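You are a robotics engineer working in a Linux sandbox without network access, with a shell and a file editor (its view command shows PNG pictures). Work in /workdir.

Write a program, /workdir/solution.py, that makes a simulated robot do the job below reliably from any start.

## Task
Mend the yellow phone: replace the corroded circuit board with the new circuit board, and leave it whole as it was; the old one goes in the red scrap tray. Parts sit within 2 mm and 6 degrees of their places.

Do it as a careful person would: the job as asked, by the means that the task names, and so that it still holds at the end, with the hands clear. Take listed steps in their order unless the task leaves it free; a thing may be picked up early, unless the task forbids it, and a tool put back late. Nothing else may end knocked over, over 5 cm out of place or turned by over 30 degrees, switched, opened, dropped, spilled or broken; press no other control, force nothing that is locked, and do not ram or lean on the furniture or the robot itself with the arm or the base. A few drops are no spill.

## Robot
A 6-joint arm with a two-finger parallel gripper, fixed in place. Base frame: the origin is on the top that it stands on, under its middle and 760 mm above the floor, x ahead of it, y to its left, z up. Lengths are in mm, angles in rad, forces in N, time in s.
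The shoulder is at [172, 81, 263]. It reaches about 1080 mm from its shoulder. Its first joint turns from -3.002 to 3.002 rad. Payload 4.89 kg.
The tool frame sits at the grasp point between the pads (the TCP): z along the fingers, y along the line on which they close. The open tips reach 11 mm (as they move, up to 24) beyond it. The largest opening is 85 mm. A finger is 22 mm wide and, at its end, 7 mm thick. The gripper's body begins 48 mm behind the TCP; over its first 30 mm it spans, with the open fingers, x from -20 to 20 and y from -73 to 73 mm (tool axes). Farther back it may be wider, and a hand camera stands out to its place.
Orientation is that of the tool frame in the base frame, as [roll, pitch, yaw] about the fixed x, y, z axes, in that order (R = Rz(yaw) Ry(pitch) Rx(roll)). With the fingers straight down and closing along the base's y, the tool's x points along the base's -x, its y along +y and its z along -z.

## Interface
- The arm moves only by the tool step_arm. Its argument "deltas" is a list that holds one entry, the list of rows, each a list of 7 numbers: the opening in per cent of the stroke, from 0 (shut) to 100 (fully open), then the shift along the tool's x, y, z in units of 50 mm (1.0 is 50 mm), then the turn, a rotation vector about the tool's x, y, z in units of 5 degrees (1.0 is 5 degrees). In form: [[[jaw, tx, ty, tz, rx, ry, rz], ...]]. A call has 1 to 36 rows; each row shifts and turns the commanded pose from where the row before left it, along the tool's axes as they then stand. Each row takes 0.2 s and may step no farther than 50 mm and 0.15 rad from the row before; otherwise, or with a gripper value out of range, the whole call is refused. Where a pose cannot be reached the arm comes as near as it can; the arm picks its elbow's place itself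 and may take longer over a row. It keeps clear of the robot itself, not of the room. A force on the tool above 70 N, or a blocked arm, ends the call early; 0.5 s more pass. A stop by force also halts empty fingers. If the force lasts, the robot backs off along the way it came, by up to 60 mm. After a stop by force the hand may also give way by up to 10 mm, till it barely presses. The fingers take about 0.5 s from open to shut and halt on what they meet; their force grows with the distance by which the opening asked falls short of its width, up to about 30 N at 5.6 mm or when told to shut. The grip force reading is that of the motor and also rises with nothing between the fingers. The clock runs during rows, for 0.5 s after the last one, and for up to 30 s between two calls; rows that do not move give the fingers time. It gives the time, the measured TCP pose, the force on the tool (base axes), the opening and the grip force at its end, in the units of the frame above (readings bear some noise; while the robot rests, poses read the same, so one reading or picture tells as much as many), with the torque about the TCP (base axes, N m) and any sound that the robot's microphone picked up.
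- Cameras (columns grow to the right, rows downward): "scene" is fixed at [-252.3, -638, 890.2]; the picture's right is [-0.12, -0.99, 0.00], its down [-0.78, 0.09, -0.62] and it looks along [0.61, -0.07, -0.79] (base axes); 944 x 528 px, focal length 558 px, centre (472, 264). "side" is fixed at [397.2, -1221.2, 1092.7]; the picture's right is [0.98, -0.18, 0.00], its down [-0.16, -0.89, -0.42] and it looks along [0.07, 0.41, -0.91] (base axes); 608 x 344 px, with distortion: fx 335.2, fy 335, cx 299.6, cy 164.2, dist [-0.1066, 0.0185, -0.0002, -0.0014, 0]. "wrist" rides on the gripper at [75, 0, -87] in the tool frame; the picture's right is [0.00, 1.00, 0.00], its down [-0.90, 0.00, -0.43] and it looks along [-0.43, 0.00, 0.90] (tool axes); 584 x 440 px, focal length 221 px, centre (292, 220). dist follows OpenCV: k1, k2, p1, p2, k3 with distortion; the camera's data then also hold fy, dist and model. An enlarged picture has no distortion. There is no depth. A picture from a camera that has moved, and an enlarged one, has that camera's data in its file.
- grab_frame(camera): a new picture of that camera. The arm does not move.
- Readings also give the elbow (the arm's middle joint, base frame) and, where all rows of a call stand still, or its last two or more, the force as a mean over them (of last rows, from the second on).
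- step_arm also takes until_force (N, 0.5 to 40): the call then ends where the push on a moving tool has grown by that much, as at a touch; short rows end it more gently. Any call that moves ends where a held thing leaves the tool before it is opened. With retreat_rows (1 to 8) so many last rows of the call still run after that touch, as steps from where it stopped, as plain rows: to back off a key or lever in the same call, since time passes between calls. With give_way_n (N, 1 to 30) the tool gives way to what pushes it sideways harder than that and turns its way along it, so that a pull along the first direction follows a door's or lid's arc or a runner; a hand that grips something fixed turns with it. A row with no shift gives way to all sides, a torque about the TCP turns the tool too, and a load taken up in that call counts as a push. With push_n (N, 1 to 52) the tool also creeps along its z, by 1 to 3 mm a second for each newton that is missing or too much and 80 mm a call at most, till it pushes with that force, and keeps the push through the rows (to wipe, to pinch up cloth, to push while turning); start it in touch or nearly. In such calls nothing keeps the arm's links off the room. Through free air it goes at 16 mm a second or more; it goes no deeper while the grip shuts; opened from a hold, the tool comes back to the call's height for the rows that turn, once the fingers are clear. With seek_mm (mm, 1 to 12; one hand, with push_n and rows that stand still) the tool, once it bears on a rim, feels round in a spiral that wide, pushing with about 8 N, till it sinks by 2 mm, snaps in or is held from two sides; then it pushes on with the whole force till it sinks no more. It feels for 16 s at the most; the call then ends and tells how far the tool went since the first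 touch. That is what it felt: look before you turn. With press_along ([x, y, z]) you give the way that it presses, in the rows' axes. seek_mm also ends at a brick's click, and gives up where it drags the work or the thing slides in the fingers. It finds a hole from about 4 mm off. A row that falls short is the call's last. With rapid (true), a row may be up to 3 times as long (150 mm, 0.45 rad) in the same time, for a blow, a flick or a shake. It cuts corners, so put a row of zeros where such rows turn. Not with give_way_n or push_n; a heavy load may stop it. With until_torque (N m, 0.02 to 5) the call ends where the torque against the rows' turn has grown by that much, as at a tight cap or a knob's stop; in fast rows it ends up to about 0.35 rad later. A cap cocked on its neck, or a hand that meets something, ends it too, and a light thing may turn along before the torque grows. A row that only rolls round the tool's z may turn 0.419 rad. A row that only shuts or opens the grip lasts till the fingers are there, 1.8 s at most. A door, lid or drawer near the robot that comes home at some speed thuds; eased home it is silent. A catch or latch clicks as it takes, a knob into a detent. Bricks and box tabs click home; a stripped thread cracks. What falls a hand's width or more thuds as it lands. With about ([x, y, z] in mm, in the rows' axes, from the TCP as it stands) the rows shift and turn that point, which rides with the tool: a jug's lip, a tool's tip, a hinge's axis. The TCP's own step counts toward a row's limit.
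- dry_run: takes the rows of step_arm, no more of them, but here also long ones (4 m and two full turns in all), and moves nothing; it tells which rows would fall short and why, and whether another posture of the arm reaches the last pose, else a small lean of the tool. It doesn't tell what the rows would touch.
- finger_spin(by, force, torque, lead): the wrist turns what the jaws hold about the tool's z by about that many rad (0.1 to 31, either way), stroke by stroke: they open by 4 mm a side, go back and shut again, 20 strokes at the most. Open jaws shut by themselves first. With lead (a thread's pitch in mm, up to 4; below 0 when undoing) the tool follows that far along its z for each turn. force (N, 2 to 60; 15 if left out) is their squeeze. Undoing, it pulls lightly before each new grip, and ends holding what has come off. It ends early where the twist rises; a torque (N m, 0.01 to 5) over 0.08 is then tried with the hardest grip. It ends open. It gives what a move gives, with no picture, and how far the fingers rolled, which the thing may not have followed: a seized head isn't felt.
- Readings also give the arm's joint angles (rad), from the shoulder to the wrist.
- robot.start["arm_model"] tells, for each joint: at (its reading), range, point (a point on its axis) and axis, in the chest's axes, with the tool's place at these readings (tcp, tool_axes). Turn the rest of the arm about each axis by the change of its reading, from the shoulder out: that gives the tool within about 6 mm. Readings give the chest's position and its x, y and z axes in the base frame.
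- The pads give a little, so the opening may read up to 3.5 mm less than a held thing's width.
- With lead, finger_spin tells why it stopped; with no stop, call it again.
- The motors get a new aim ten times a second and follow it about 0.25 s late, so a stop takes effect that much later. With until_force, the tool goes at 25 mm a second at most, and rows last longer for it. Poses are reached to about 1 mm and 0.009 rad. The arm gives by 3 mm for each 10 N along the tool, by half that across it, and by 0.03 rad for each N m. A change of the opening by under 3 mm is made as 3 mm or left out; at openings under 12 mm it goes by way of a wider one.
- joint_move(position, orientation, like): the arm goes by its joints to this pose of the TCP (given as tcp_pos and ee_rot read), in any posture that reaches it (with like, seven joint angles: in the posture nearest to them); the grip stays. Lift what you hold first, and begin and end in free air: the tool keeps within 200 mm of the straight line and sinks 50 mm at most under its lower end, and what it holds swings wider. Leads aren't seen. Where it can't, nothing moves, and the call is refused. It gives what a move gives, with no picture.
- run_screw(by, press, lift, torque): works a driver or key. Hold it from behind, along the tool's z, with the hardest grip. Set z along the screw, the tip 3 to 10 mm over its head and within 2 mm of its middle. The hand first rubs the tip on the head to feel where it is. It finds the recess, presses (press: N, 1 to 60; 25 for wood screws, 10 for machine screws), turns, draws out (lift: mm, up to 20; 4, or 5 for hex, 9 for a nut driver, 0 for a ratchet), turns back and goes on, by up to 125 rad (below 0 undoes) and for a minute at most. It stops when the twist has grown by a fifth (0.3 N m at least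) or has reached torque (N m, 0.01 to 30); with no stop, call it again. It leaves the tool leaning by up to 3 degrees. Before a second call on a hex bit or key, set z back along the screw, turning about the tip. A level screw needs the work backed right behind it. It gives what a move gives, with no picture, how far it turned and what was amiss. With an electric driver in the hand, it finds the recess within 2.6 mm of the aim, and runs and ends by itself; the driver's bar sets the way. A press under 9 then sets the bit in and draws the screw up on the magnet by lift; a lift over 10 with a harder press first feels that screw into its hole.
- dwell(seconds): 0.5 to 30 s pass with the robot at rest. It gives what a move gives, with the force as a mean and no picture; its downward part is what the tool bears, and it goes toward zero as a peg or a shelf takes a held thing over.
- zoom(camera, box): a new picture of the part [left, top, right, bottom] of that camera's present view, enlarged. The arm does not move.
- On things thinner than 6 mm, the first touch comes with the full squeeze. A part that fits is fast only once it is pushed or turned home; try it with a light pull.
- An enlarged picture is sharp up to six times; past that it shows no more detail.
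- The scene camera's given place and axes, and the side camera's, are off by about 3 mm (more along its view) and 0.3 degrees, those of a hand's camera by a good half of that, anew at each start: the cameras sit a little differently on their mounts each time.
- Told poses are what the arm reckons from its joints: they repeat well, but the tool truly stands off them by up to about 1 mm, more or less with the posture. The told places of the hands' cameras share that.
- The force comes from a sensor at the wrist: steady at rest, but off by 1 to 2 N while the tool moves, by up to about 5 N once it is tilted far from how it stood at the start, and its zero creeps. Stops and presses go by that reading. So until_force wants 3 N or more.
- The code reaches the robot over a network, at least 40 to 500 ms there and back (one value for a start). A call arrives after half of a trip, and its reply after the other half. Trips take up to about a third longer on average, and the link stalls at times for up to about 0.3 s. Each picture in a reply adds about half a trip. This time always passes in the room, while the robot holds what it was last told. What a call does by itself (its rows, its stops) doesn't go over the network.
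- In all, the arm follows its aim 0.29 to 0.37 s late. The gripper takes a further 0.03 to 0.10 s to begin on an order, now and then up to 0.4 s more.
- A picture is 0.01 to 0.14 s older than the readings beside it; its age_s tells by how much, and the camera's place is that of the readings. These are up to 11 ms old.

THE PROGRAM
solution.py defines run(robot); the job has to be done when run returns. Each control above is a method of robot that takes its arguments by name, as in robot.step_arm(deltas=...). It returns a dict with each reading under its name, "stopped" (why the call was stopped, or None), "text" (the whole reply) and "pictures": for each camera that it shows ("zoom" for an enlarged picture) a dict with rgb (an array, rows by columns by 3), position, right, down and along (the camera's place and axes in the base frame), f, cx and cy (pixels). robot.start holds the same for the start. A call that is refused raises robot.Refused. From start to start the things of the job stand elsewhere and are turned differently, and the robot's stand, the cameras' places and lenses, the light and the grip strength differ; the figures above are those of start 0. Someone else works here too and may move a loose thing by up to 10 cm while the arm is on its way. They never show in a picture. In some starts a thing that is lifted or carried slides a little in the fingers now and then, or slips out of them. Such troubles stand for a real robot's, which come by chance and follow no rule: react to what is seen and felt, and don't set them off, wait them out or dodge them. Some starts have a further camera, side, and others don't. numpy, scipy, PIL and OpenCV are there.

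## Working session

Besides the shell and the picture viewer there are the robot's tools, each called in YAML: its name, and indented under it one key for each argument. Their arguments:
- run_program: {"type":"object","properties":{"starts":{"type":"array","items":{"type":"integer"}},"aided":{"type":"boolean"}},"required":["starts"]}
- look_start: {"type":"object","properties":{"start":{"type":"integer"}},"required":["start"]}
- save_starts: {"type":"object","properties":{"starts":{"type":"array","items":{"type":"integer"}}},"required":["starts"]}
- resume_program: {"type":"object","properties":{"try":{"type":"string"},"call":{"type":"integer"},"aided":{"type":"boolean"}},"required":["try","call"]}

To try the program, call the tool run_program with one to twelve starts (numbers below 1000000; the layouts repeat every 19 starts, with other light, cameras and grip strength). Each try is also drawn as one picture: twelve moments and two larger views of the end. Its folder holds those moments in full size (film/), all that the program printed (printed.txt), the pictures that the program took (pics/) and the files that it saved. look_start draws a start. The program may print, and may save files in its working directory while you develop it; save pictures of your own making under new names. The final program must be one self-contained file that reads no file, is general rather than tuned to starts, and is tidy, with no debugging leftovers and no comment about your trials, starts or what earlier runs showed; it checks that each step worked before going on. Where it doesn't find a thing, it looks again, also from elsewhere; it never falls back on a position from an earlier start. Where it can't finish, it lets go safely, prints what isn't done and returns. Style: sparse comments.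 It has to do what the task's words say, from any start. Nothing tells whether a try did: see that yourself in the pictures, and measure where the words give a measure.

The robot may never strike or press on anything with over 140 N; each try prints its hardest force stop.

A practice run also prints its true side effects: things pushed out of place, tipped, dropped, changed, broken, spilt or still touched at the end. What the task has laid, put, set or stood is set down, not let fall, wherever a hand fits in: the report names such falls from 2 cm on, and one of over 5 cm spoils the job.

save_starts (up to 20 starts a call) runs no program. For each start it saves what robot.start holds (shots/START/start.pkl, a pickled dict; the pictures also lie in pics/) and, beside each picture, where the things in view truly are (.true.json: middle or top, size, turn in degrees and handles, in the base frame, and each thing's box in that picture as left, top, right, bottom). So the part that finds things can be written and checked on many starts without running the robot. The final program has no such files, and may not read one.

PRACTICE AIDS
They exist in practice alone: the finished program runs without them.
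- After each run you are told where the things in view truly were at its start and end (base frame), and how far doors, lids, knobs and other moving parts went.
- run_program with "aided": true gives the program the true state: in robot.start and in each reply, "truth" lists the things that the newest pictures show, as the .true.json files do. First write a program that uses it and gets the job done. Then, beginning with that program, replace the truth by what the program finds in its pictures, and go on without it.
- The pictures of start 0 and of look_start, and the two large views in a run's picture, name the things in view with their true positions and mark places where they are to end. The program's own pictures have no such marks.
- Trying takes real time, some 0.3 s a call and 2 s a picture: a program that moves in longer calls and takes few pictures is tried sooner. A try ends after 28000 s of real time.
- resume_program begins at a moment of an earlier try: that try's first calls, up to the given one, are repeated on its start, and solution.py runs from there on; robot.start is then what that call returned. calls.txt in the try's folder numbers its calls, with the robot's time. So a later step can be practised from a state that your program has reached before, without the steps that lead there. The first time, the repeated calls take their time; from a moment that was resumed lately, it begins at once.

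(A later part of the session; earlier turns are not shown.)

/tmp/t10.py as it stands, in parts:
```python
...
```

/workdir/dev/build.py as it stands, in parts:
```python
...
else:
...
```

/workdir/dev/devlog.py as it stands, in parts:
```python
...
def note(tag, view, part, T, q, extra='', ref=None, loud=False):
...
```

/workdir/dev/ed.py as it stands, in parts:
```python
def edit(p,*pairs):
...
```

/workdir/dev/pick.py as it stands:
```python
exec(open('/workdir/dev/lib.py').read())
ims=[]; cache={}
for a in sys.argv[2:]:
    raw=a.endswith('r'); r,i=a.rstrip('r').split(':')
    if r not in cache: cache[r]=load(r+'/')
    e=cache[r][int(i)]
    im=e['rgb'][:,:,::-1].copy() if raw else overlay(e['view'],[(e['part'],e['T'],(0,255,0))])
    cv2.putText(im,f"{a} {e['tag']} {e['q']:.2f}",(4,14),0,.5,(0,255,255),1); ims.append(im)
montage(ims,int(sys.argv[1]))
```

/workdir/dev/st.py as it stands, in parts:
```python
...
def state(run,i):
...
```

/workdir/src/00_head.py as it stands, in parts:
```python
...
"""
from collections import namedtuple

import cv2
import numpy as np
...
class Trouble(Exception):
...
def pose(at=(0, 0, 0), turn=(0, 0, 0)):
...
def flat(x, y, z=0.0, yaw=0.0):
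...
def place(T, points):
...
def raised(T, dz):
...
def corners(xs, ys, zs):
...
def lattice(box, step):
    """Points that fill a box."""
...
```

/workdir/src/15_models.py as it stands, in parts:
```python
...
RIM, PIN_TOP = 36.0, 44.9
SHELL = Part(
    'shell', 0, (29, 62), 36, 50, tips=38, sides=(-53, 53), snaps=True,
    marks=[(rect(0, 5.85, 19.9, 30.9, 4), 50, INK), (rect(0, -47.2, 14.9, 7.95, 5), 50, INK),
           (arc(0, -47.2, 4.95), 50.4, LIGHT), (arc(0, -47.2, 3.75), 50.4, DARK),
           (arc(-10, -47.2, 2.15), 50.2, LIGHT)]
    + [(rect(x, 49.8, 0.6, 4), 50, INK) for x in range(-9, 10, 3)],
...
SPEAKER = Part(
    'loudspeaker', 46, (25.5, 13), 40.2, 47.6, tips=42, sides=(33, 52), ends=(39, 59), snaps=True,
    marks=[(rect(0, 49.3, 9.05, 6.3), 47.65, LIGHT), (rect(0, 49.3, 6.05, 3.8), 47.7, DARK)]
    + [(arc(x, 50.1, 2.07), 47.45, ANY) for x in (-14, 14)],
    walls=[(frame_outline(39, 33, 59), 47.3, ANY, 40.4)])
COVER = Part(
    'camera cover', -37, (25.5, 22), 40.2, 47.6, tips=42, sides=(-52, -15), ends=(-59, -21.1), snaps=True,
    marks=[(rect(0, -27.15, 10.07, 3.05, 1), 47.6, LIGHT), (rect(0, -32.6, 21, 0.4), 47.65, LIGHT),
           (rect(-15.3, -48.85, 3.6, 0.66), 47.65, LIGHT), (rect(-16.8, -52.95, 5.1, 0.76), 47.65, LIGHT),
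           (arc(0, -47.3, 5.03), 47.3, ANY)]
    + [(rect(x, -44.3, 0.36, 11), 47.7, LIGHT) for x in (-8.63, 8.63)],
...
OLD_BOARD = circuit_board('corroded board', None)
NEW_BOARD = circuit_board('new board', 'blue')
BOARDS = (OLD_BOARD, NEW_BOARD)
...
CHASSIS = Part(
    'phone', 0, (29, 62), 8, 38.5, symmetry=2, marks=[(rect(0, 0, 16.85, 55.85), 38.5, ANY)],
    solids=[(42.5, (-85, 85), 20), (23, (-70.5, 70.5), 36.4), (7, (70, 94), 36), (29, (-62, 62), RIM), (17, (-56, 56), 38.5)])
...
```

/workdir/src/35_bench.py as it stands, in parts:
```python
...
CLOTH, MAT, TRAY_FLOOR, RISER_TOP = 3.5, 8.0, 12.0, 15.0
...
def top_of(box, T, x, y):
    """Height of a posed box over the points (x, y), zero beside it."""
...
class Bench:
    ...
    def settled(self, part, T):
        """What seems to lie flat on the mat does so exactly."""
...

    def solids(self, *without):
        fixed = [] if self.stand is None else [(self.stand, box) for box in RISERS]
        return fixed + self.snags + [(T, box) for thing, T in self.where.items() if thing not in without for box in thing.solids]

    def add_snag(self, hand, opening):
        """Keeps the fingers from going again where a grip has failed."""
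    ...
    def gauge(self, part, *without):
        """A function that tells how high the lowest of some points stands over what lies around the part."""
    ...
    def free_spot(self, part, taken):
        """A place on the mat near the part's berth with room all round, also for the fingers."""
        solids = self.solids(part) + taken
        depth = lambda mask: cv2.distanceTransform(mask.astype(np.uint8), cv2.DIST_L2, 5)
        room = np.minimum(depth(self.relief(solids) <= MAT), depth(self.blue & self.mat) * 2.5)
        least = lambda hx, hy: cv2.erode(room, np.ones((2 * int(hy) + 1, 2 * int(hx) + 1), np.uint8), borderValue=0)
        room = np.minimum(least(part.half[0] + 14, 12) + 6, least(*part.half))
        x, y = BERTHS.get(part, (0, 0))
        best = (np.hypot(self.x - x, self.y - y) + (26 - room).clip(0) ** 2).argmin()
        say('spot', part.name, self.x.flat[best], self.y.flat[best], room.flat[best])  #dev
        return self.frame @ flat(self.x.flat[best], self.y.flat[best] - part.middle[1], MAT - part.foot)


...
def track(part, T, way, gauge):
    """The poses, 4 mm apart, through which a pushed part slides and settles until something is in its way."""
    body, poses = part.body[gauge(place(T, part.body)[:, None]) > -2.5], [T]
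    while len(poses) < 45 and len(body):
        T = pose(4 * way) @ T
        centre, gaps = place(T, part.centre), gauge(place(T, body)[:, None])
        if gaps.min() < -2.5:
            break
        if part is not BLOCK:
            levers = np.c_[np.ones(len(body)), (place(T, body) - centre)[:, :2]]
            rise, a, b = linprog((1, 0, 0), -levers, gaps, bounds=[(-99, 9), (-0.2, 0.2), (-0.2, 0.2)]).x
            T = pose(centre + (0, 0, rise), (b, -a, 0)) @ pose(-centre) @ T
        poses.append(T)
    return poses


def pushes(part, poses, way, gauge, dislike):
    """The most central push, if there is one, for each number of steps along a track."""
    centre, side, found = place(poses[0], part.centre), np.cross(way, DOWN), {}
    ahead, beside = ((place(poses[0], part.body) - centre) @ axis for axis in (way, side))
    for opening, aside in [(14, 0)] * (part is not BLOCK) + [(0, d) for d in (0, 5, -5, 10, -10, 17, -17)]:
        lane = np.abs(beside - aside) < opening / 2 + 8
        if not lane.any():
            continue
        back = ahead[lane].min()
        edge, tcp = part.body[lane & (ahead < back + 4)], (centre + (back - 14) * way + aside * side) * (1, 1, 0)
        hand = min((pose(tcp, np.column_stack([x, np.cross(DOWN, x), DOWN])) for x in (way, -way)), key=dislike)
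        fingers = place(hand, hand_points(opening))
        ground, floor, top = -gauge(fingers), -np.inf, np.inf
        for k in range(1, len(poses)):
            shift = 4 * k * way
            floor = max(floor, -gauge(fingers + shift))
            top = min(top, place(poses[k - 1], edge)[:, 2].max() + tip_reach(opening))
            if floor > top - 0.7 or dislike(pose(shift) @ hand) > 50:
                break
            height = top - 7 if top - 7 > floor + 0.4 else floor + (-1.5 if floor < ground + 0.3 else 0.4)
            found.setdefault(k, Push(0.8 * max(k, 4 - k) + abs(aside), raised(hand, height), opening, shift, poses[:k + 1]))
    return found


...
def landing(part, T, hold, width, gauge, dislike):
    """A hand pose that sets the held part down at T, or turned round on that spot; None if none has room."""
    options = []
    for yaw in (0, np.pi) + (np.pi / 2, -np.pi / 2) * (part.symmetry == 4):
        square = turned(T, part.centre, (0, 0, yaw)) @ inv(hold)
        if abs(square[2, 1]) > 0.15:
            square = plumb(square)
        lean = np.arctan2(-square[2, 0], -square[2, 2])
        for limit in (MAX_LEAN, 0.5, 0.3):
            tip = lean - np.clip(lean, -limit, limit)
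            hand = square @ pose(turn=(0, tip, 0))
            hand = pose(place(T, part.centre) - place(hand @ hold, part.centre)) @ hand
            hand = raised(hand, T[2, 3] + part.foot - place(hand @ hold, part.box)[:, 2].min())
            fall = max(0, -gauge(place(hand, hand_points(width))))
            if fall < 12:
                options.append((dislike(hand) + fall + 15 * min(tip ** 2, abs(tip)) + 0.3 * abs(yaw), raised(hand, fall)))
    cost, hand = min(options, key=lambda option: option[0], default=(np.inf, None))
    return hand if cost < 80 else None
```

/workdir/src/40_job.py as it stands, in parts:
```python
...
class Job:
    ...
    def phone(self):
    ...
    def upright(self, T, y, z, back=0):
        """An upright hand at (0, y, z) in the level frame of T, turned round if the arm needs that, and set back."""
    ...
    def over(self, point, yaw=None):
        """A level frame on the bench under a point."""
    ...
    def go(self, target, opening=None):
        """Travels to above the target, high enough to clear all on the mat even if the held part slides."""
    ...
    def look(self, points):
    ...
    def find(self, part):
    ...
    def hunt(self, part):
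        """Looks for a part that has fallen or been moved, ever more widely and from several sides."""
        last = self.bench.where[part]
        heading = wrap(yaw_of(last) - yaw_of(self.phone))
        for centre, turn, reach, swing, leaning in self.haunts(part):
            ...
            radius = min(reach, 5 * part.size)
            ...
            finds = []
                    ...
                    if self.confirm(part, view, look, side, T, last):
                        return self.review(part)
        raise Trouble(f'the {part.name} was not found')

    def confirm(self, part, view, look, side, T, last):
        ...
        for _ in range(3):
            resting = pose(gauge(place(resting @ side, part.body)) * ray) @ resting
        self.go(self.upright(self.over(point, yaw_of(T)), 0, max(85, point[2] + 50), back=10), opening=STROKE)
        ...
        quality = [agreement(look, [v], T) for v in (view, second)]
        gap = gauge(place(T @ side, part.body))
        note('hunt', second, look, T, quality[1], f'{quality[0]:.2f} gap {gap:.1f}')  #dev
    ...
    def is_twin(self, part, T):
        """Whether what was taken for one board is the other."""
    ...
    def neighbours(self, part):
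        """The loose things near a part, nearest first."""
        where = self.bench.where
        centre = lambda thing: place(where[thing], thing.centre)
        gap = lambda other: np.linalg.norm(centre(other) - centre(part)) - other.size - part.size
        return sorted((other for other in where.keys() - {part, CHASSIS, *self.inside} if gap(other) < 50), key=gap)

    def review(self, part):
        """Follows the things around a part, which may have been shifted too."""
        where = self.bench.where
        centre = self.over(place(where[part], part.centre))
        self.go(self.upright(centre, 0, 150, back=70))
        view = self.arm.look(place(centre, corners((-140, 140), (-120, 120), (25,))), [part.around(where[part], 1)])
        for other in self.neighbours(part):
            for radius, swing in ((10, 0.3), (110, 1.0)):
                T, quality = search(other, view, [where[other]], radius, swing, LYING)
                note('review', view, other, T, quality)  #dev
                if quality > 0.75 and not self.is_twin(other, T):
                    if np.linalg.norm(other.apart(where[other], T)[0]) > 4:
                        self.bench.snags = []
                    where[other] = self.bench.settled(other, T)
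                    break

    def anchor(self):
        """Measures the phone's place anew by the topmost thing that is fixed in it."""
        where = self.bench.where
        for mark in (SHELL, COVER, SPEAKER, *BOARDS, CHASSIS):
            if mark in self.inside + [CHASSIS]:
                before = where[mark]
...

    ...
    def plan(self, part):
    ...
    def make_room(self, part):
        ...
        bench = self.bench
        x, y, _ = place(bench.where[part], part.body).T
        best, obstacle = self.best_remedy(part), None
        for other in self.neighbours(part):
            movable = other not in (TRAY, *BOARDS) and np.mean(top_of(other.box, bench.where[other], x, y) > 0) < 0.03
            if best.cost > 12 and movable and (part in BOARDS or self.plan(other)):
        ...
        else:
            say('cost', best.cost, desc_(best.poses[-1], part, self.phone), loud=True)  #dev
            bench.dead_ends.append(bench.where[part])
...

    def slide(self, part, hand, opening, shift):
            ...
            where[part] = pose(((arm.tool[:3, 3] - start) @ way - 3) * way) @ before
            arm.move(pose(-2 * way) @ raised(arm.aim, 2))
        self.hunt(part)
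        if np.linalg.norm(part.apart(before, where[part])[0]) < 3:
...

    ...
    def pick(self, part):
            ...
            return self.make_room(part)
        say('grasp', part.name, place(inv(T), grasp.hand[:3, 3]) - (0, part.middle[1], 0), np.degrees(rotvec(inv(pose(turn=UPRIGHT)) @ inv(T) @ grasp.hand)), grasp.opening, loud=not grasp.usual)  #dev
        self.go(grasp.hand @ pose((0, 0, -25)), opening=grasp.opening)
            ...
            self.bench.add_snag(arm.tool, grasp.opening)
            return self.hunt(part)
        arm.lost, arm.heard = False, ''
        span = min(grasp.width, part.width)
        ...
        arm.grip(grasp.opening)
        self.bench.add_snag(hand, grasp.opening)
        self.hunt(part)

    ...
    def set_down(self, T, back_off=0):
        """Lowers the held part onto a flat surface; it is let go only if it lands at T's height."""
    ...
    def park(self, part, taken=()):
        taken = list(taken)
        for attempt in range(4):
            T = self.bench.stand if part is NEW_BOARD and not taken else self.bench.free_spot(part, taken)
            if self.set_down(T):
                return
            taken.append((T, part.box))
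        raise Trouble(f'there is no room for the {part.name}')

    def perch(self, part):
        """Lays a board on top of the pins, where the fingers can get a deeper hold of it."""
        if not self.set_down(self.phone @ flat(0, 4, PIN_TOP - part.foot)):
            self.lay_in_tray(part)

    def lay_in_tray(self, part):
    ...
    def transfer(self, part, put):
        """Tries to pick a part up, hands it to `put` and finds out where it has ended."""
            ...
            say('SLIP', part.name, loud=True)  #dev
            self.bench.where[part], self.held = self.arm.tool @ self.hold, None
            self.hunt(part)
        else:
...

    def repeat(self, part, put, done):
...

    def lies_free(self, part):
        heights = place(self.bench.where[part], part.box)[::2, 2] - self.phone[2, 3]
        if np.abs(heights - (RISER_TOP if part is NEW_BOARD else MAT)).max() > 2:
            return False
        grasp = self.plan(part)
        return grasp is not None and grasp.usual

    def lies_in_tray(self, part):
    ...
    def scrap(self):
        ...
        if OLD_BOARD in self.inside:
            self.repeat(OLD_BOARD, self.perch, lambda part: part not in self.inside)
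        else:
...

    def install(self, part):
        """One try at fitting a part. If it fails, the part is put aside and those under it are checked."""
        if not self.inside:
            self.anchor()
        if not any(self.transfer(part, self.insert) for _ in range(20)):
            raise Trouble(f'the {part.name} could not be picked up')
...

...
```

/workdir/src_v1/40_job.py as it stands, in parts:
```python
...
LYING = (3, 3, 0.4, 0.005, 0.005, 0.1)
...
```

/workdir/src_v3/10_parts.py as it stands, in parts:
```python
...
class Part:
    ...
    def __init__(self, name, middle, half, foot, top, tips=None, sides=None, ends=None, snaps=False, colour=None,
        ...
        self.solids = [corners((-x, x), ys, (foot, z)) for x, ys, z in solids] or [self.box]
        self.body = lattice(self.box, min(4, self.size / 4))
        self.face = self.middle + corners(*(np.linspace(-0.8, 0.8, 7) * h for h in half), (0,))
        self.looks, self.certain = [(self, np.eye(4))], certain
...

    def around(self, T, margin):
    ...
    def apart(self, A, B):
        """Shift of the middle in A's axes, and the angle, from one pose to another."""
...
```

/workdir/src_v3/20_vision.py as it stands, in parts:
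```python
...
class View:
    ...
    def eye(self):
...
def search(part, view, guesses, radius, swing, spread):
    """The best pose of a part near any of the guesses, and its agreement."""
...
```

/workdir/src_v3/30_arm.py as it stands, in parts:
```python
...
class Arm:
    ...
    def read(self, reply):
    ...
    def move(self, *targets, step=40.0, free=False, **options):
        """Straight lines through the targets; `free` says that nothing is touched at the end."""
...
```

```bash
cd /workdir; cat > /tmp/e11.py <<'E'
exec(open('dev/ed.py').read())
edit('src/10_parts.py',"        self.body = lattice(self.box, min(4, self.size / 4))\n",
"        self.body, self.core = (lattice(self.around(np.eye(4), -inset), min(4, self.size / 4)) for inset in (0, self.size / 20))\n")
edit('src/35_bench.py',"part.body[gauge(place(T, part.body)[:, None]) > -2.5], [T]","part.core[gauge(place(T, part.core)[:, None]) > -2.5], [T]",
"        solids = self.solids(part) + taken\n","        solids = self.solids(part) + taken + [(self.stand, NEW_BOARD.box)]\n")
edit('src/40_job.py',"gap = gauge(place(T @ side, part.body))","gap = gauge(place(T @ side, part.core))",
"gauge(place(resting @ side, part.body))","gauge(place(resting @ side, part.core))",
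"""    def lies_free(self, part):
        heights = place(self.bench.where[part], part.box)[::2, 2] - self.phone[2, 3]
        if np.abs(heights - (RISER_TOP if part is NEW_BOARD else MAT)).max() > 2:
            return False
        grasp = self.plan(part)
        return grasp is not None and grasp.usual
""","""    def has_room(self, part):
        grasp = self.plan(part)
        return grasp is not None and grasp.usual

    def lies_free(self, part):
        heights = place(self.bench.where[part], part.box)[::2, 2] - self.phone[2, 3]
        if part is NEW_BOARD:
            return np.abs(heights - RISER_TOP).max() < 2
        return np.abs(heights - MAT).max() < 2 and self.has_room(part)
""",
"""        if not self.inside:
            self.anchor()
        if not any(""","""        if part is NEW_BOARD:
            if not self.has_room(part):
                for other in self.neighbours(part)[:1]:
                    self.transfer(other, self.park)
            self.anchor()
        if not any(""")
E
python /tmp/e11.py; python /tmp/t10.py 130 | grep -A4 'without \[\]'; cat > /tmp/t11.py <<'E'
exec(open('/workdir/dev/st.py').read())
say=lambda *a,**k: print('  ',*a)
for run,i in (('038_start31',-1),('038_start29',130),('036_start24',-1),('036_start24',44),('035_start10',52),('035_start6',-1)):
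    job,e=state(run,i); job.transfer=lambda o,p: None; job.bench.dead_ends=[]; job.bench.snags=[]; plan(job,NEW_BOARD)
E
python /tmp/t11.py; OMP_NUM_THREADS=1 timeout 400 python dev/simdrop.py -173 -53 -41 37 43 49 73 169
```

```text
without []
   [-0.  1.] 8 7 ['[51. 73. 17.] [-0. 21.  1.]', '[51. 77. 17.] [-0. 21.  1.]', '[50. 81. 17.] [-0. 21.  1.]']
   [-1. -0.] 1 0 []
   [ 0. -1.] 17 16 ['[51. 65. 17.] [-0. 21.  1.]', '[51. 61. 17.] [-0. 21.  1.]', '[51. 57. 17.] [-0. 21.  1.]']
   [1. 0.] 2 0 ['[55. 69. 17.] [-0. 19.  1.]']
--
without []
   [-0.  1.] 45 41 ['[-53.  24.  17.] [  0. -21.   0.]', '[-53.  28.  17.] [  0. -21.   0.]', '[-53.  32.  17.] [  0. -21.   0.]']
   [-1. -0.] 7 0 ['[-57.  20.  16.] [  0. -17.   0.]', '[-61.  20.  16.] [  0. -16.   0.]', '[-65.  20.  11.] [ 0. -4.  0.]']
   [ 0. -1.] 45 44 ['[-53.  16.  17.] [  0. -21.   0.]', '[-53.  12.  17.] [  0. -21.   0.]', '[-53.   8.  17.] [  0. -21.   0.]']
   [1. 0.] 1 0 []
new board [50.76 69.32 20.77] rot [ 0.4 23.9  1.3]
   clear away loudspeaker 425.21345023743294
   5.3 s
new board [-53.13  19.66  20.03] rot [  0.6 -22.7   0.1]
   cost 261.25400433403064 [-53. 112.  16.] [ -6. -14.   1.]
  push [-52.51 -53.39  42.53] 14 [-0.39 92.    0.  ]
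   9.4 s
new board [-69.13 -95.06  11.66] rot [ 7.6 -1.   3.1]
  grasp [ -0.   -27.69  56.6 ] [-0.   -4.11  0.  ] 60.0 False
   0.1 s
new board [-59.78  -0.47  23.48] rot [ 0.1  0.5 -0.4]
   cost 16.0 [-59.  80.  23.] [ 0.  3. -0.]
  push [-60.24 -73.47  46.43] 14 [ 0.5 80.   0. ]
   5.5 s
new board [-65.67 -99.36  16.26] rot [  6.9 -13.2  -0.7]
   cost 1.6 [-66. -91.  10.] [ 0.  0. -1.]
  push [ -65.39 -172.3    28.03] 14 [-0.01  8.    0.  ]
   0.4 s
new board [121.91 -72.18  12.01] rot [ 4.1 -0.7 10.5]
   cost 680.7155468746244 [130. -71.  12.] [ 4.  0. 10.]
  push [ 82.16 -74.42  30.29] 0 [7.87 1.46 0.  ]
   0.4 s
-173 [-173.   -0.   13.] [ 0. 10.  0.] | push [ -0. -56.] o14 | GRASP y7 lean4 3s
-53 [-53.  -0.  23.] [ 0.  3. -0.] | push [  0. -60.] o14 | GRASP y-44 lean2 6s
-41 [-42.   0.  26.] [ -1. -48.  -2.] | clear shell [-124.   40.] | push [  3. 104.] o14 | GRASP y-37 lean25 17s
37 [38.  0. 26.] [ 0. 45.  0.] | clear camera cover [115. -72.] | clear battery [115.  10.] | push [12.  0.] o14 | clear loudspeaker [129. 104.] | push [ -0. 104.] o0 | GRASP y-0 lean12 20s
43 [44.  0. 24.] [-1. 43.  2.] | push [ -3. 104.] o0 | push [48. -0.] o0 | GRASP y-44 lean12 26s
49 [49. -0. 18.] [ 0. 24.  0.] | clear loudspeaker [127. 104.] | push [ 0. 96.] o0 | clear battery [100. -11.] | push [20. -0.] o0 | GRASP y44 lean0 30s
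73 [73.  0. 15.] [ -1. -11.   0.] | clear loudspeaker [151. 105.] | push [ 0. 96.] o0 | GRASP y44 lean0 13s
169 [169.  -0.  25.] [ 0. 33. -0.] | push [12. -0.] o14 | STUCK 5s
```

```bash
cd /workdir; sed -i "s/say('cost', best.cost, desc_(best.poses\[-1\], part, self.phone), loud=True)/say('cost', best.cost, desc_(best.poses[-1], part, self.phone))/; s/, grasp.opening, loud=not grasp.usual)/, grasp.opening)/" src/40_job.py; python dev/build.py dev/x4.py
```

```text
1704 lines
```

run_program:
  starts: [30,31,32]

```text
start 30: the program ran to its end; ended at 696 s after 420 calls; force stops 0; side effects: none; picture: runs/039_start30/film.png
truly, at the start (base frame, mm): new circuit board middle [425.0, -20.0, 17.0], turned 180.0 degrees; phone shell middle [630.0, -20.0, 43.0], turned 180.0 degrees; red scrap tray top [830.0, -20.0, 12.0], turned 180.0 degrees; temperature dial middle [222.0, -263.0, 30.0], turned to 0.0 degrees (shut 0.0, open 120.0); warming plate middle [240.0, -380.0, 35.0], turned -178.0 degrees; screw dish middle [325.0, -165.0, 7.0], turned 180.0 degrees; warming plate switch middle [185.0, -272.0, 31.0], turned to -12.0 degrees (shut -12.0, open 12.0); wallet flap middle [595.0, -389.0, 13.0], turned to 0.0 degrees (shut 178.0, open 0.0); battery clip middle [58.0, -322.0, 53.0], turned to -0.0 degrees (shut 0.0, open 100.0); battery charger middle [60.0, -290.0, 27.0], turned 177.0 degrees; phone holder middle [630.0, -20.0, 26.0], turned 180.0 degrees; bit wallet middle [698.0, -395.0, 18.0], turned 177.0 degrees; phone middle [617.0, -548.0, 24.0], turned 178.0 degrees
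truly, at the end (base frame, mm): new circuit board middle [425.0, -19.0, 17.0], turned 180.0 degrees; camera block middle [546.0, -74.0, 11.0], turned -180.0 degrees; battery pack middle [739.0, -8.0, 11.0], turned 176.0 degrees; camera cover middle [729.0, -92.0, 12.0], turned -180.0 degrees; loudspeaker middle [763.0, 86.0, 12.0], turned -180.0 degrees; phone shell middle [498.0, 7.0, 15.0], turned -180.0 degrees; corroded circuit board middle [830.0, -20.0, 14.0], turned -180.0 degrees; red scrap tray top [830.0, -20.0, 12.0], turned 180.0 degrees; screw dish middle [325.0, -165.0, 7.0], turned 180.0 degrees; phone holder middle [630.0, -20.0, 26.0], turned -180.0 degrees; blue repair mat middle [630.0, -10.0, 8.0], turned -180.0 degrees; temperature dial middle [222.0, -263.0, 30.0], turned to 0.0 degrees (shut 0.0, open 120.0); warming plate switch middle [185.0, -272.0, 31.0], turned to -12.0 degrees (shut -12.0, open 12.0); warming plate middle [240.0, -380.0, 35.0], turned -178.0 degrees; scrap tray middle [830.0, -20.0, 19.0], turned 180.0 degrees; wallet flap middle [595.0, -389.0, 13.0], turned to 0.0 degrees (shut 178.0, open 0.0)
truly, parts that move: temperature dial turns from 0 (shut) to 120 (open) degrees: 0 at the start, 0 to 0 on the way, 0 at the end; warming plate switch turns from -12 (shut) to 12 (open) degrees: -12 at the start, -12 to -12 on the way, -12 at the end; wallet flap turns from 178 (shut) to 0 (open) degrees: 0 at the start, 0 to 0 on the way, 0 at the end; battery clip turns from 0 (shut) to 100 (open) degrees: -0 at the start, -0 to -0 on the way, -0 at the end; tweezer leg turns from 0 (shut) to 3 (open) degrees: -0 at the start, -0 to -0 on the way, -0 at the end
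178 INJECT new board 169/205
180 SLIP new board
187 FOUND new board [-54.   0.  24.] [ 0.  0. -0.]
189 push new board [-55. -73.  43.] [ 0. 80.  0.]
212 FOUND new board [-53.  83.  23.] [-0.  0. -1.]
== OK 0 72
251 INJECT new board 33/150
252 SLIP new board
258 FOUND new board [40.  1. 28.] [ 0. 44.  0.]
260 push new board [ 6.  1. 61.] [4. 0. 0.]
281 FOUND new board [47.  1. 24.] [ 0. 35. -0.]
283 push new board [ 47. -72.  56.] [0. 8. 0.]
299 FOUND new board [52. 10. 20.] [ 0. 22. -0.]
301 clear away loudspeaker 273.49
335 push new board [ 51. -63.  43.] [  1. 100.   0.]
371 FOUND new board [ 69. 108.  16.] [-13.   5.  -6.]
== OK 1 156
405 INJECT new board 13/206
406 SLIP new board
412 FOUND new board [-191.    1.   16.] [-0.  0.  0.]
== OK 2 18
425 INJECT new board 69/150
427 SLIP new board
433 FOUND new board [68. -1. 15.] [-2. -8. -0.]
435 push new board [ 58. -74.  30.] [  1. 104.   0.]
464 FOUND new board [ 68. 104.  10.] [ 0. -0. -1.]
== OK 3 72
495 INJECT new board 176/205
497 SLIP new board
504 FOUND new board [-40.  -1.  28.] [  0. -46.   1.]
506 push new board [-44. -74.  42.] [ -1. 112.   0.]
538 FOUND new board [-59. 112.  16.] [-13.  -7.   2.]
540 clear away shell 12
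== OK 4 97
595 INJECT new board 43/150
596 SLIP new board
602 FOUND new board [39. -1. 28.] [ 0. 46.  0.]
604 push new board [ 43. -74.  42.] [ -0. 104.   0.]
635 FOUND new board [ 67. 103.  16.] [-1. 15. -4.]
637 push new board [ 28. 105.  31.] [ 8. -0.  0.]
652 FOUND new board [ 67. 103.  17.] [-0. 15. -4.]
654 push new board [ 28. 105.  41.] [ 4. -0.  0.]
674 FOUND new board [ 70. 102.   9.] [-0.  0.  1.]
== OK 5 113

start 31: the program ran to its end; ended at 821 s after 501 calls; force stops 0; side effects: none; picture: runs/039_start31/film.png
truly, at the start (base frame, mm): new circuit board middle [425.0, -20.0, 17.0], turned 180.0 degrees; phone shell middle [630.0, -20.0, 43.0], turned 180.0 degrees; red scrap tray top [830.0, -20.0, 12.0], turned 180.0 degrees; phone holder middle [630.0, -20.0, 26.0], turned 180.0 degrees; blue repair mat middle [630.0, -10.0, 8.0], turned 180.0 degrees; scrap tray middle [830.0, -20.0, 19.0], turned 180.0 degrees; screw dish middle [325.0, -165.0, 7.0], turned 180.0 degrees
truly, at the end (base frame, mm): new circuit board middle [698.0, -64.0, 14.0], turned -180.0 degrees; camera block middle [546.0, -72.0, 11.0], turned -180.0 degrees; battery pack middle [730.0, -7.0, 11.0], turned -180.0 degrees; camera cover middle [743.0, -128.0, 11.0], turned -128.0 degrees; loudspeaker middle [788.0, 89.0, 12.0], turned -179.0 degrees; phone shell middle [496.0, -3.0, 15.0], turned 180.0 degrees; corroded circuit board middle [830.0, -18.0, 14.0], turned -180.0 degrees; red scrap tray top [830.0, -18.0, 12.0], turned -180.0 degrees; phone holder middle [630.0, -18.0, 26.0], turned -180.0 degrees; blue repair mat middle [630.0, -8.0, 8.0], turned -180.0 degrees; scrap tray middle [830.0, -18.0, 19.0], turned -180.0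 degrees; star bit middle [681.0, -363.0, 16.0], turned 177.0 degrees; flat bit middle [696.0, -364.0, 16.0], turned 177.0 degrees; flat bit middle [673.0, -363.0, 16.0], turned 177.0 degrees; cross bit middle [688.0, -365.0, 16.0], turned 177.0 degrees; star bit middle [659.0, -362.0, 16.0], turned 177.0 degrees
truly, parts that move: wallet flap turns from 178 (shut) to 0 (open) degrees: 0 at the start, 0 to 0 on the way, 0 at the end; tweezer leg turns from 0 (shut) to 3 (open) degrees: -0 at the start, -0 to -0 on the way, -0 at the end; temperature dial turns from 0 (shut) to 120 (open) degrees: 0 at the start, 0 to 0 on the way, 0 at the end; battery clip turns from 0 (shut) to 100 (open) degrees: -0 at the start, -0 to -0 on the way, -0 at the end; warming plate switch turns from -12 (shut) to 12 (open) degrees: -12 at the start, -12 to -12 on the way, -12 at the end
180 INJECT new board 205/205
182 SLIP new board
188 FOUND new board [-48.   6.  25.] [  0. -33.  -0.]
190 clear away shell 748.13
211 push new board [-48. -67.  46.] [0. 8. 0.]
228 FOUND new board [-51.  16.  24.] [  1. -33.  -0.]
230 push new board [-50. -57.  50.] [-0.  4.  0.]
246 FOUND new board [-53.  19.  20.] [  1. -22.   0.]
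248 push new board [-52. -54.  43.] [-1. 92.  0.]
278 FOUND new board [-69.  67.  10.] [0. 0. 1.]
280 push new board [-68.  -6.  31.] [-0. 32.  0.]
299 FOUND new board [-69. 101.  10.] [0. 0. 1.]
320 push new board [-245.    1.   33.] [20. -0.  0.]
347 FOUND new board [-196.    4.   22.] [-0. -9.  5.]
349 push new board [-202.   77.   40.] [  2. -24.   0.]
367 FOUND new board [-209.  -25.   19.] [  4. -10. -11.]
369 push new board [-248.  -17.   37.] [12. -2.  0.]
390 FOUND new board [-195.  -28.   22.] [  5. -14. -11.]
413 push new board [-245.    0.   33.] [20. -0.  0.]
437 FOUND new board [-182.   11.   24.] [ -1. -10.  16.]
== OK 0 293
460 clear away shell 60
460 push shell [-193.   17.   40.] [12. -0.  0.]
485 FOUND shell [-136.   16.   22.] [-0.  0. -1.]
492 blocked new board [ 0.38 -0.11 -2.16]
498 FOUND new board [-206.   -0.   17.] [ 0. -0. -0.]
506 blocked new board [ 0.55  0.24 -1.78]
512 FOUND new board [-206.   -0.   17.] [ 0.  0. -0.]
525 INJECT new board 111/150
527 SLIP new board
534 FOUND new board [104.   1.  16.] [-1.  0. -0.]
== OK 1 76
547 INJECT new board 50/104
549 SLIP new board
555 FOUND new board [56. -2. 21.] [ 0. 10. -1.]
557 push new board [57. 71. 43.] [ -1. -68.   0.]
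583 FOUND new board [ 64. -71.  21.] [ 0.  8. -1.]
== OK 2 72
619 INJECT new board 78/150
621 SLIP new board
627 FOUND new board [84.  0. 17.] [-0.  0. -0.]
== OK 3 21
640 INJECT new board 17/84
641 SLIP new board
647 FOUND new board [70.  1. 16.] [ -1. -11.  -3.]
649 clear away loudspeaker 42.00
676 push new board [ 57. -72.  30.] [  5. 100.   0.]
706 FOUND new board [ 69. 104.  10.] [ 0.  0. -1.]
== OK 4 100
741 INJECT new board 57/150
743 SLIP new board
749 FOUND new board [62.  1. 20.] [ 0. 10.  1.]
751 push new board [61. 74. 37.] [  1. -72.   0.]
776 FOUND new board [ 66. -71.  20.] [0. 9. 0.]
785 blocked new board [ 0.31  0.92 -4.68]
792 FOUND new board [ 66. -72.  20.] [ 0.  9. -0.]
794 push new board [  56. -145.   32.] [  1. 172.   0.]
818 FOUND new board [ 67. -44.  14.] [ 4. -2.  0.]
Stopped the new board lies where it cannot be gripped

start 32: the program ran to its end; ended at 610 s after 348 calls; force stops 1, the hardest at 70 N; side effects: none; picture: runs/039_start32/film.png
truly, at the start (base frame, mm): new circuit board middle [425.0, -20.0, 17.0], turned 180.0 degrees; phone shell middle [630.0, -20.0, 43.0], turned 180.0 degrees; red scrap tray top [830.0, -20.0, 12.0], turned 180.0 degrees; screw dish middle [325.0, -165.0, 7.0], turned 180.0 degrees; temperature dial middle [222.0, -263.0, 30.0], turned to 0.0 degrees (shut 0.0, open 120.0); warming plate middle [240.0, -380.0, 35.0], turned -178.0 degrees; warming plate switch middle [185.0, -272.0, 31.0], turned to -12.0 degrees (shut -12.0, open 12.0); wallet flap middle [595.0, -389.0, 13.0], turned to 0.0 degrees (shut 178.0, open 0.0); battery clip middle [58.0, -322.0, 53.0], turned to -0.0 degrees (shut 0.0, open 100.0)
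truly, at the end (base frame, mm): new circuit board middle [425.0, -20.0, 17.0], turned -180.0 degrees; camera block middle [545.0, -75.0, 11.0], turned -180.0 degrees; battery pack middle [739.0, -9.0, 11.0], turned -170.0 degrees; camera cover middle [494.0, -98.0, 12.0], turned -180.0 degrees; loudspeaker middle [732.0, 90.0, 12.0], turned 110.0 degrees; phone shell middle [525.0, 25.0, 15.0], turned 180.0 degrees; corroded circuit board middle [830.0, -19.0, 14.0], turned -180.0 degrees; red scrap tray top [830.0, -20.0, 12.0], turned 180.0 degrees; screw dish middle [325.0, -165.0, 7.0], turned 180.0 degrees; phone holder middle [629.0, -20.0, 26.0], turned -180.0 degrees; blue repair mat middle [630.0, -10.0, 8.0], turned 180.0 degrees; temperature dial middle [222.0, -263.0, 30.0], turned to 0.0 degrees (shut 0.0, open 120.0); warming plate middle [240.0, -380.0, 35.0], turned -178.0 degrees; scrap tray middle [830.0, -20.0, 19.0], turned 180.0 degrees; wallet flap middle [595.0, -389.0, 13.0], turned to 0.0 degrees (shut 178.0, open 0.0)
truly, parts that move: temperature dial turns from 0 (shut) to 120 (open) degrees: 0 at the start, 0 to 0 on the way, 0 at the end; warming plate switch turns from -12 (shut) to 12 (open) degrees: -12 at the start, -12 to -12 on the way, -12 at the end; wallet flap turns from 178 (shut) to 0 (open) degrees: 0 at the start, 0 to 0 on the way, 0 at the end; battery clip turns from 0 (shut) to 100 (open) degrees: -0 at the start, -0 to -0 on the way, -0 at the end; tweezer leg turns from 0 (shut) to 3 (open) degrees: -0 at the start, -0 to -0 on the way, -0 at the end
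192 INJECT new board 63/205
193 SLIP new board
200 FOUND new board [-154.   -0.   17.] [  0. -18.   0.]
203 push new board [-154.   73.   30.] [  0. -80.   0.]
230 FOUND new board [-162.  -83.   10.] [ 0. -1. -3.]
240 STOP [-164.58 -127.72   26.66] stopped in row 2: the force on the tool passed its
== OK 0 74
265 INJECT new board 95/150
267 SLIP new board
274 FOUND new board [91.  1. 17.] [-0. -0.  1.]
== OK 1 23
288 INJECT new board 73/92
290 SLIP new board
297 FOUND new board [40. -0. 28.] [ 1. 44. -1.]
300 push new board [40. 73. 60.] [ -1. -84.   0.]
332 FOUND new board [ 51. -24.  20.] [ 0. 23.  0.]
334 clear away camera cover 422.74
374 push new board [51. 49. 43.] [  0. -68.   0.]
406 FOUND new board [ 67. -81.  10.] [ 0. -0.  0.]
== OK 2 154
442 INJECT new board 0/150
443 SLIP new board
450 FOUND new board [ 2.  1. 47.] [1. 0. 0.]
== OK 3 42
483 INJECT new board 104/205
485 SLIP new board
491 FOUND new board [-108.    1.   24.] [ 0. -0. -0.]
== OK 4 40
525 INJECT new board 70/150
526 SLIP new board
533 FOUND new board [63.  0. 20.] [ 0. 10.  0.]
535 push new board [ 63. -73.  38.] [-0. 72.  0.]
563 FOUND new board [64. 75. 21.] [0. 8. 0.]
565 push new board [64.  2. 38.] [-0. 36.  0.]
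583 FOUND new board [ 63. 114.  19.] [-15.  -8.   4.]
== OK 5 97
```

```bash
cd /workdir; grep '^##' runs/039_start31/trace.txt | awk '($2>=300 && $2<=321) || $2>=776' | grep -v ' scan ' | cut -d' ' -f2,4- | cut -c1-110;  python dev/pick.py 1 039_start31:-1; python - <<'E'
from PIL import Image
im=Image.open('/tmp/m.png'); print(im.size)
E
```

```text
301 [54] review shell [-152.8   15.4   22.1] r[-0.2  0.  -2.8] 0.87 
301 grasp new board [ 0.   44.   55.06] [0. 0. 0.] 60.00
303 [55] see new board [-69.2 100.4   9.7] r[ 0.1 -0.1  0.5] 0.95 
316 set down new board 0.91 0.00 0.00
320 [56] see new board [-205.9    1.2   20. ] r[  0.3 -10.1  -0.1] 0.97 
320 cost 105.63 [-186.    1.   23.] [ -0. -16.  -0.]
320 push new board [-245.    1.   33.] [20. -0.  0.]
776 [167] hunt new board [ 66.1 -71.1  20.1] r[0.3 8.8 0.2] 0.93 0.94 gap -0.5
776 FOUND new board [ 66. -71.  20.] [0. 9. 0.]
778 [168] review camera cover  0.00 
778 [169] review camera cover [ 112.  -110.    15.4] r[ 0.1 -0.  50.2] 0.50 
778 [170] review battery [99.8 11.2 13.9] r[ 0.1 -0.  -0.2] 1.00 
778 [171] review scrap tray [198.6  -0.3  30. ] r[ 0. -0.  0.] 0.65 
778 [172] review scrap tray [198.6  -0.3  30. ] r[ 0. -0.  0.] 0.65 
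778 [173] review corroded board [200.   -0.1  13.2] r[ 0.4  0.  -0.1] 0.95 
778 grasp new board [ -0.   -36.67  54.56] [-0.  0. -0.] 60.00
781 [174] see new board [ 66.4 -71.4  20. ] r[0.2 8.8 0.1] 0.97 
785 blocked new board [ 0.31  0.92 -4.68]
792 [176] hunt new board [ 66.2 -71.7  19.8] r[ 0.4  8.8 -0.2] 0.92 0.90 gap -0.8
792 FOUND new board [ 66. -72.  20.] [ 0.  9. -0.]
794 [177] review camera cover  0.00 
794 [178] review camera cover [ 111.9 -110.2   15.3] r[ 0.1 -0.  50.8] 0.51 
794 [179] review battery [99.6 11.4 13.9] r[ 0.1 -0.   0.2] 0.87 
794 [180] review scrap tray [198.5  -0.   30. ] r[-0.  -0.   0.2] 0.64 
794 [181] review scrap tray [198.5  -0.   30. ] r[-0.  -0.   0.2] 0.64 
794 [182] review corroded board [199.6   0.1  13.5] r[0.4 0.1 0. ] 0.95 
794 cost 44.40 [ 67. 100.  10.] [-0. -0.  0.]
794 push new board [  56. -145.   32.] [  1. 172.   0.]
818 [184] hunt new board [ 67.3 -43.9  14.5] r[ 3.9 -1.8  0.3] 0.94 0.91 gap -5.8
818 FOUND new board [ 67. -44.  14.] [ 4. -2.  0.]
820 [185] review camera cover  0.00 
820 [186] review camera cover [ 113.5 -107.4   15.5] r[ 0.1  0.  48.8] 0.44 
820 [187] review battery [99.7 13.3 13.9] r[0. 0. 0.] 1.00 
820 [188] review scrap tray [198.6   2.3  30. ] r[-0.  -0.   0.3] 0.65 
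820 [189] review scrap tray [198.6   2.3  30. ] r[-0.  -0.   0.3] 0.65 
820 [190] review corroded board [199.6   2.1  13.4] r[0.3 0.3 0.1] 0.94 
820 [191] end None  0.00 
(584, 440)
```

View /tmp/m.png

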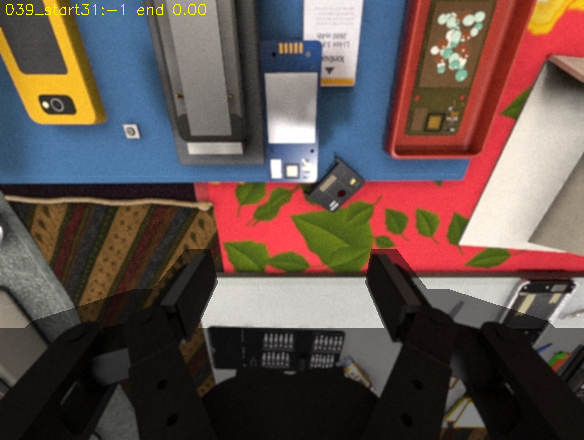

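```bash
cd /workdir; cat > /tmp/e12.py <<'E'
exec(open('dev/ed.py').read())
s=open('src/40_job.py').read()
a,b=s.index('    def review('),s.index('    def anchor(')
s=s[:a]+'''    def review(self, part):
        """Finds a part again after a mishap, and the things around it, which may have been shifted too."""
        self.hunt(part)
        bench, where = self.bench, self.bench.where
        centre = self.over(place(where[part], part.centre))
        self.go(self.upright(centre, 0, 150, back=70))
        view = self.arm.look(place(centre, corners((-140, 140), (-120, 120), (25,))), [part.around(where[part], 1)])
        for other in self.neighbours(part):
            before = where[other]
            near = search(other, view, [before], 10, 0.3, LYING)
            T, quality = near if near[1] > 0.75 else search(other, view, [before], 110, 1.0, LYING)
            note('review', view, other, T, quality, f'{near[1]:.2f}')  #dev
            if quality > 0.75 and not self.is_twin(other, T):
                where[other] = bench.settled(other, T)
            elif near[1] < 0.3 and bench.overlap(other, part) < 0.2:
                with suppress(Trouble):
                    self.find(other)
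            if np.linalg.norm(other.apart(before, where[other])[0]) > 4:
                bench.snags = []

'''+s[b:]
open('src/40_job.py','w').write(s)
edit('src/00_head.py','from collections import namedtuple\n','from collections import namedtuple\nfrom contextlib import suppress\n')
edit('src/40_job.py',"                        return self.review(part)\n","                        return\n",
"""            arm.move(pose(-2 * way) @ raised(arm.aim, 2))
        self.hunt(part)""","""            arm.move(pose(-2 * way) @ raised(arm.aim, 2))
        self.review(part)""",
"            return self.hunt(part)\n","            return self.review(part)\n",
"""        self.bench.add_snag(hand, grasp.opening)
        self.hunt(part)""","""        self.bench.add_snag(hand, grasp.opening)
        self.review(part)""",
"""self.arm.tool @ self.hold, None
            self.hunt(part)""","""self.arm.tool @ self.hold, None
            self.review(part)""",
"        x, y, _ = place(bench.where[part], part.body).T\n","",
"np.mean(top_of(other.box, bench.where[other], x, y) > 0) < 0.03","bench.overlap(part, other) < 0.03",
"""        taken = list(taken)
        for attempt in range(4):
            T = self.bench.stand if part is NEW_BOARD and not taken else self.bench.free_spot(part, taken)
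            if self.set_down(T):
                return
            taken.append((T, part.box))
        raise Trouble(f'there is no room for the {part.name}')

    def perch(self, part):
        \"\"\"Lays a board on top of the pins, where the fingers can get a deeper hold of it.\"\"\"
        if not self.set_down(self.phone @ flat(0, 4, PIN_TOP - part.foot)):
            self.lay_in_tray(part)
""","""        if part is NEW_BOARD and (self.set_down(self.bench.stand) or self.perch(part)):
            return
        for attempt in range(4):
            T = self.bench.free_spot(part, list(taken))
            if self.set_down(T):
                return
            taken = [*taken, (T, part.box)]
        raise Trouble(f'there is no room for the {part.name}')

    def perch(self, part):
        \"\"\"Lays a board on top of the pins, where the fingers can get a deep hold of it.\"\"\"
        return self.set_down(self.phone @ flat(0, 4, PIN_TOP - part.foot))
""",
"self.repeat(OLD_BOARD, self.perch, lambda part: part not in self.inside)","self.repeat(OLD_BOARD, lambda part: self.perch(part) or self.lay_in_tray(part), lambda part: part not in self.inside)",
"            return np.abs(heights - RISER_TOP).max() < 2\n","            return any(np.abs(heights - top).max() < 1.5 for top in (RISER_TOP, PIN_TOP)) and self.plan(part) is not None\n",
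"""        where = self.bench.where
        for mark in (SHELL, COVER, SPEAKER, *BOARDS, CHASSIS):
            if mark in self.inside + [CHASSIS]:
""","""        where = self.bench.where
        if not self.inside and self.bench.overlap(NEW_BOARD, CHASSIS) > 0.5:
            return
        for mark in (SHELL, COVER, SPEAKER, *BOARDS, CHASSIS):
            if mark in self.inside + [CHASSIS]:
""")
edit('src/35_bench.py',"    def solids(self, *without):\n",'''    def overlap(self, part, other):
        """The share of a part that lies over or under another."""
        x, y, _ = place(self.where[part], part.body).T
        return np.mean(top_of(other.box, self.where[other], x, y) > 0)

    def solids(self, *without):
''',
"            height = top - 7 if top - 7 > floor + 0.4 else floor + (-1.5 if floor < ground + 0.3 else 0.4)\n",
"""            grounded = top - 7 < floor + 1 < ground + 1.3
            height = floor - 1.5 if grounded else max(top - 7, floor + min(1.2, (top - floor) / 2))
""",
"""    options = []
    for yaw in (0, np.pi) +""","""    if gauge(place(T, part.core)) < -2.5:
        return None
    options = []
    for yaw in (0, np.pi) +""")
E
python /tmp/e12.py; python dev/build.py dev/d1.py; python /tmp/t11.py 2>&1 | grep -v '^new' | head -20
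```

```text
1691 lines
   clear away loudspeaker 425.21345023743294
   4.9 s
   cost 261.25400433403064 [-53. 112.  16.] [ -6. -14.   1.]
  push [-52.51 -53.39  42.53] 14 [-0.39 92.    0.  ]
   9.0 s
  grasp [ -0.   -27.69  56.6 ] [-0.   -4.11  0.  ] 60.0 False
   0.1 s
   cost 16.0 [-59.  80.  23.] [ 0.  3. -0.]
  push [-60.24 -73.47  46.71] 14 [ 0.5 80.   0. ]
   6.0 s
   cost 1.6 [-66. -91.  10.] [ 0.  0. -1.]
  push [ -65.39 -172.3    28.03] 14 [-0.01  8.    0.  ]
   0.5 s
   cost 680.7155468746244 [130. -71.  12.] [ 4.  0. 10.]
  push [ 82.16 -74.42  30.29] 0 [7.87 1.46 0.  ]
   0.4 s
```

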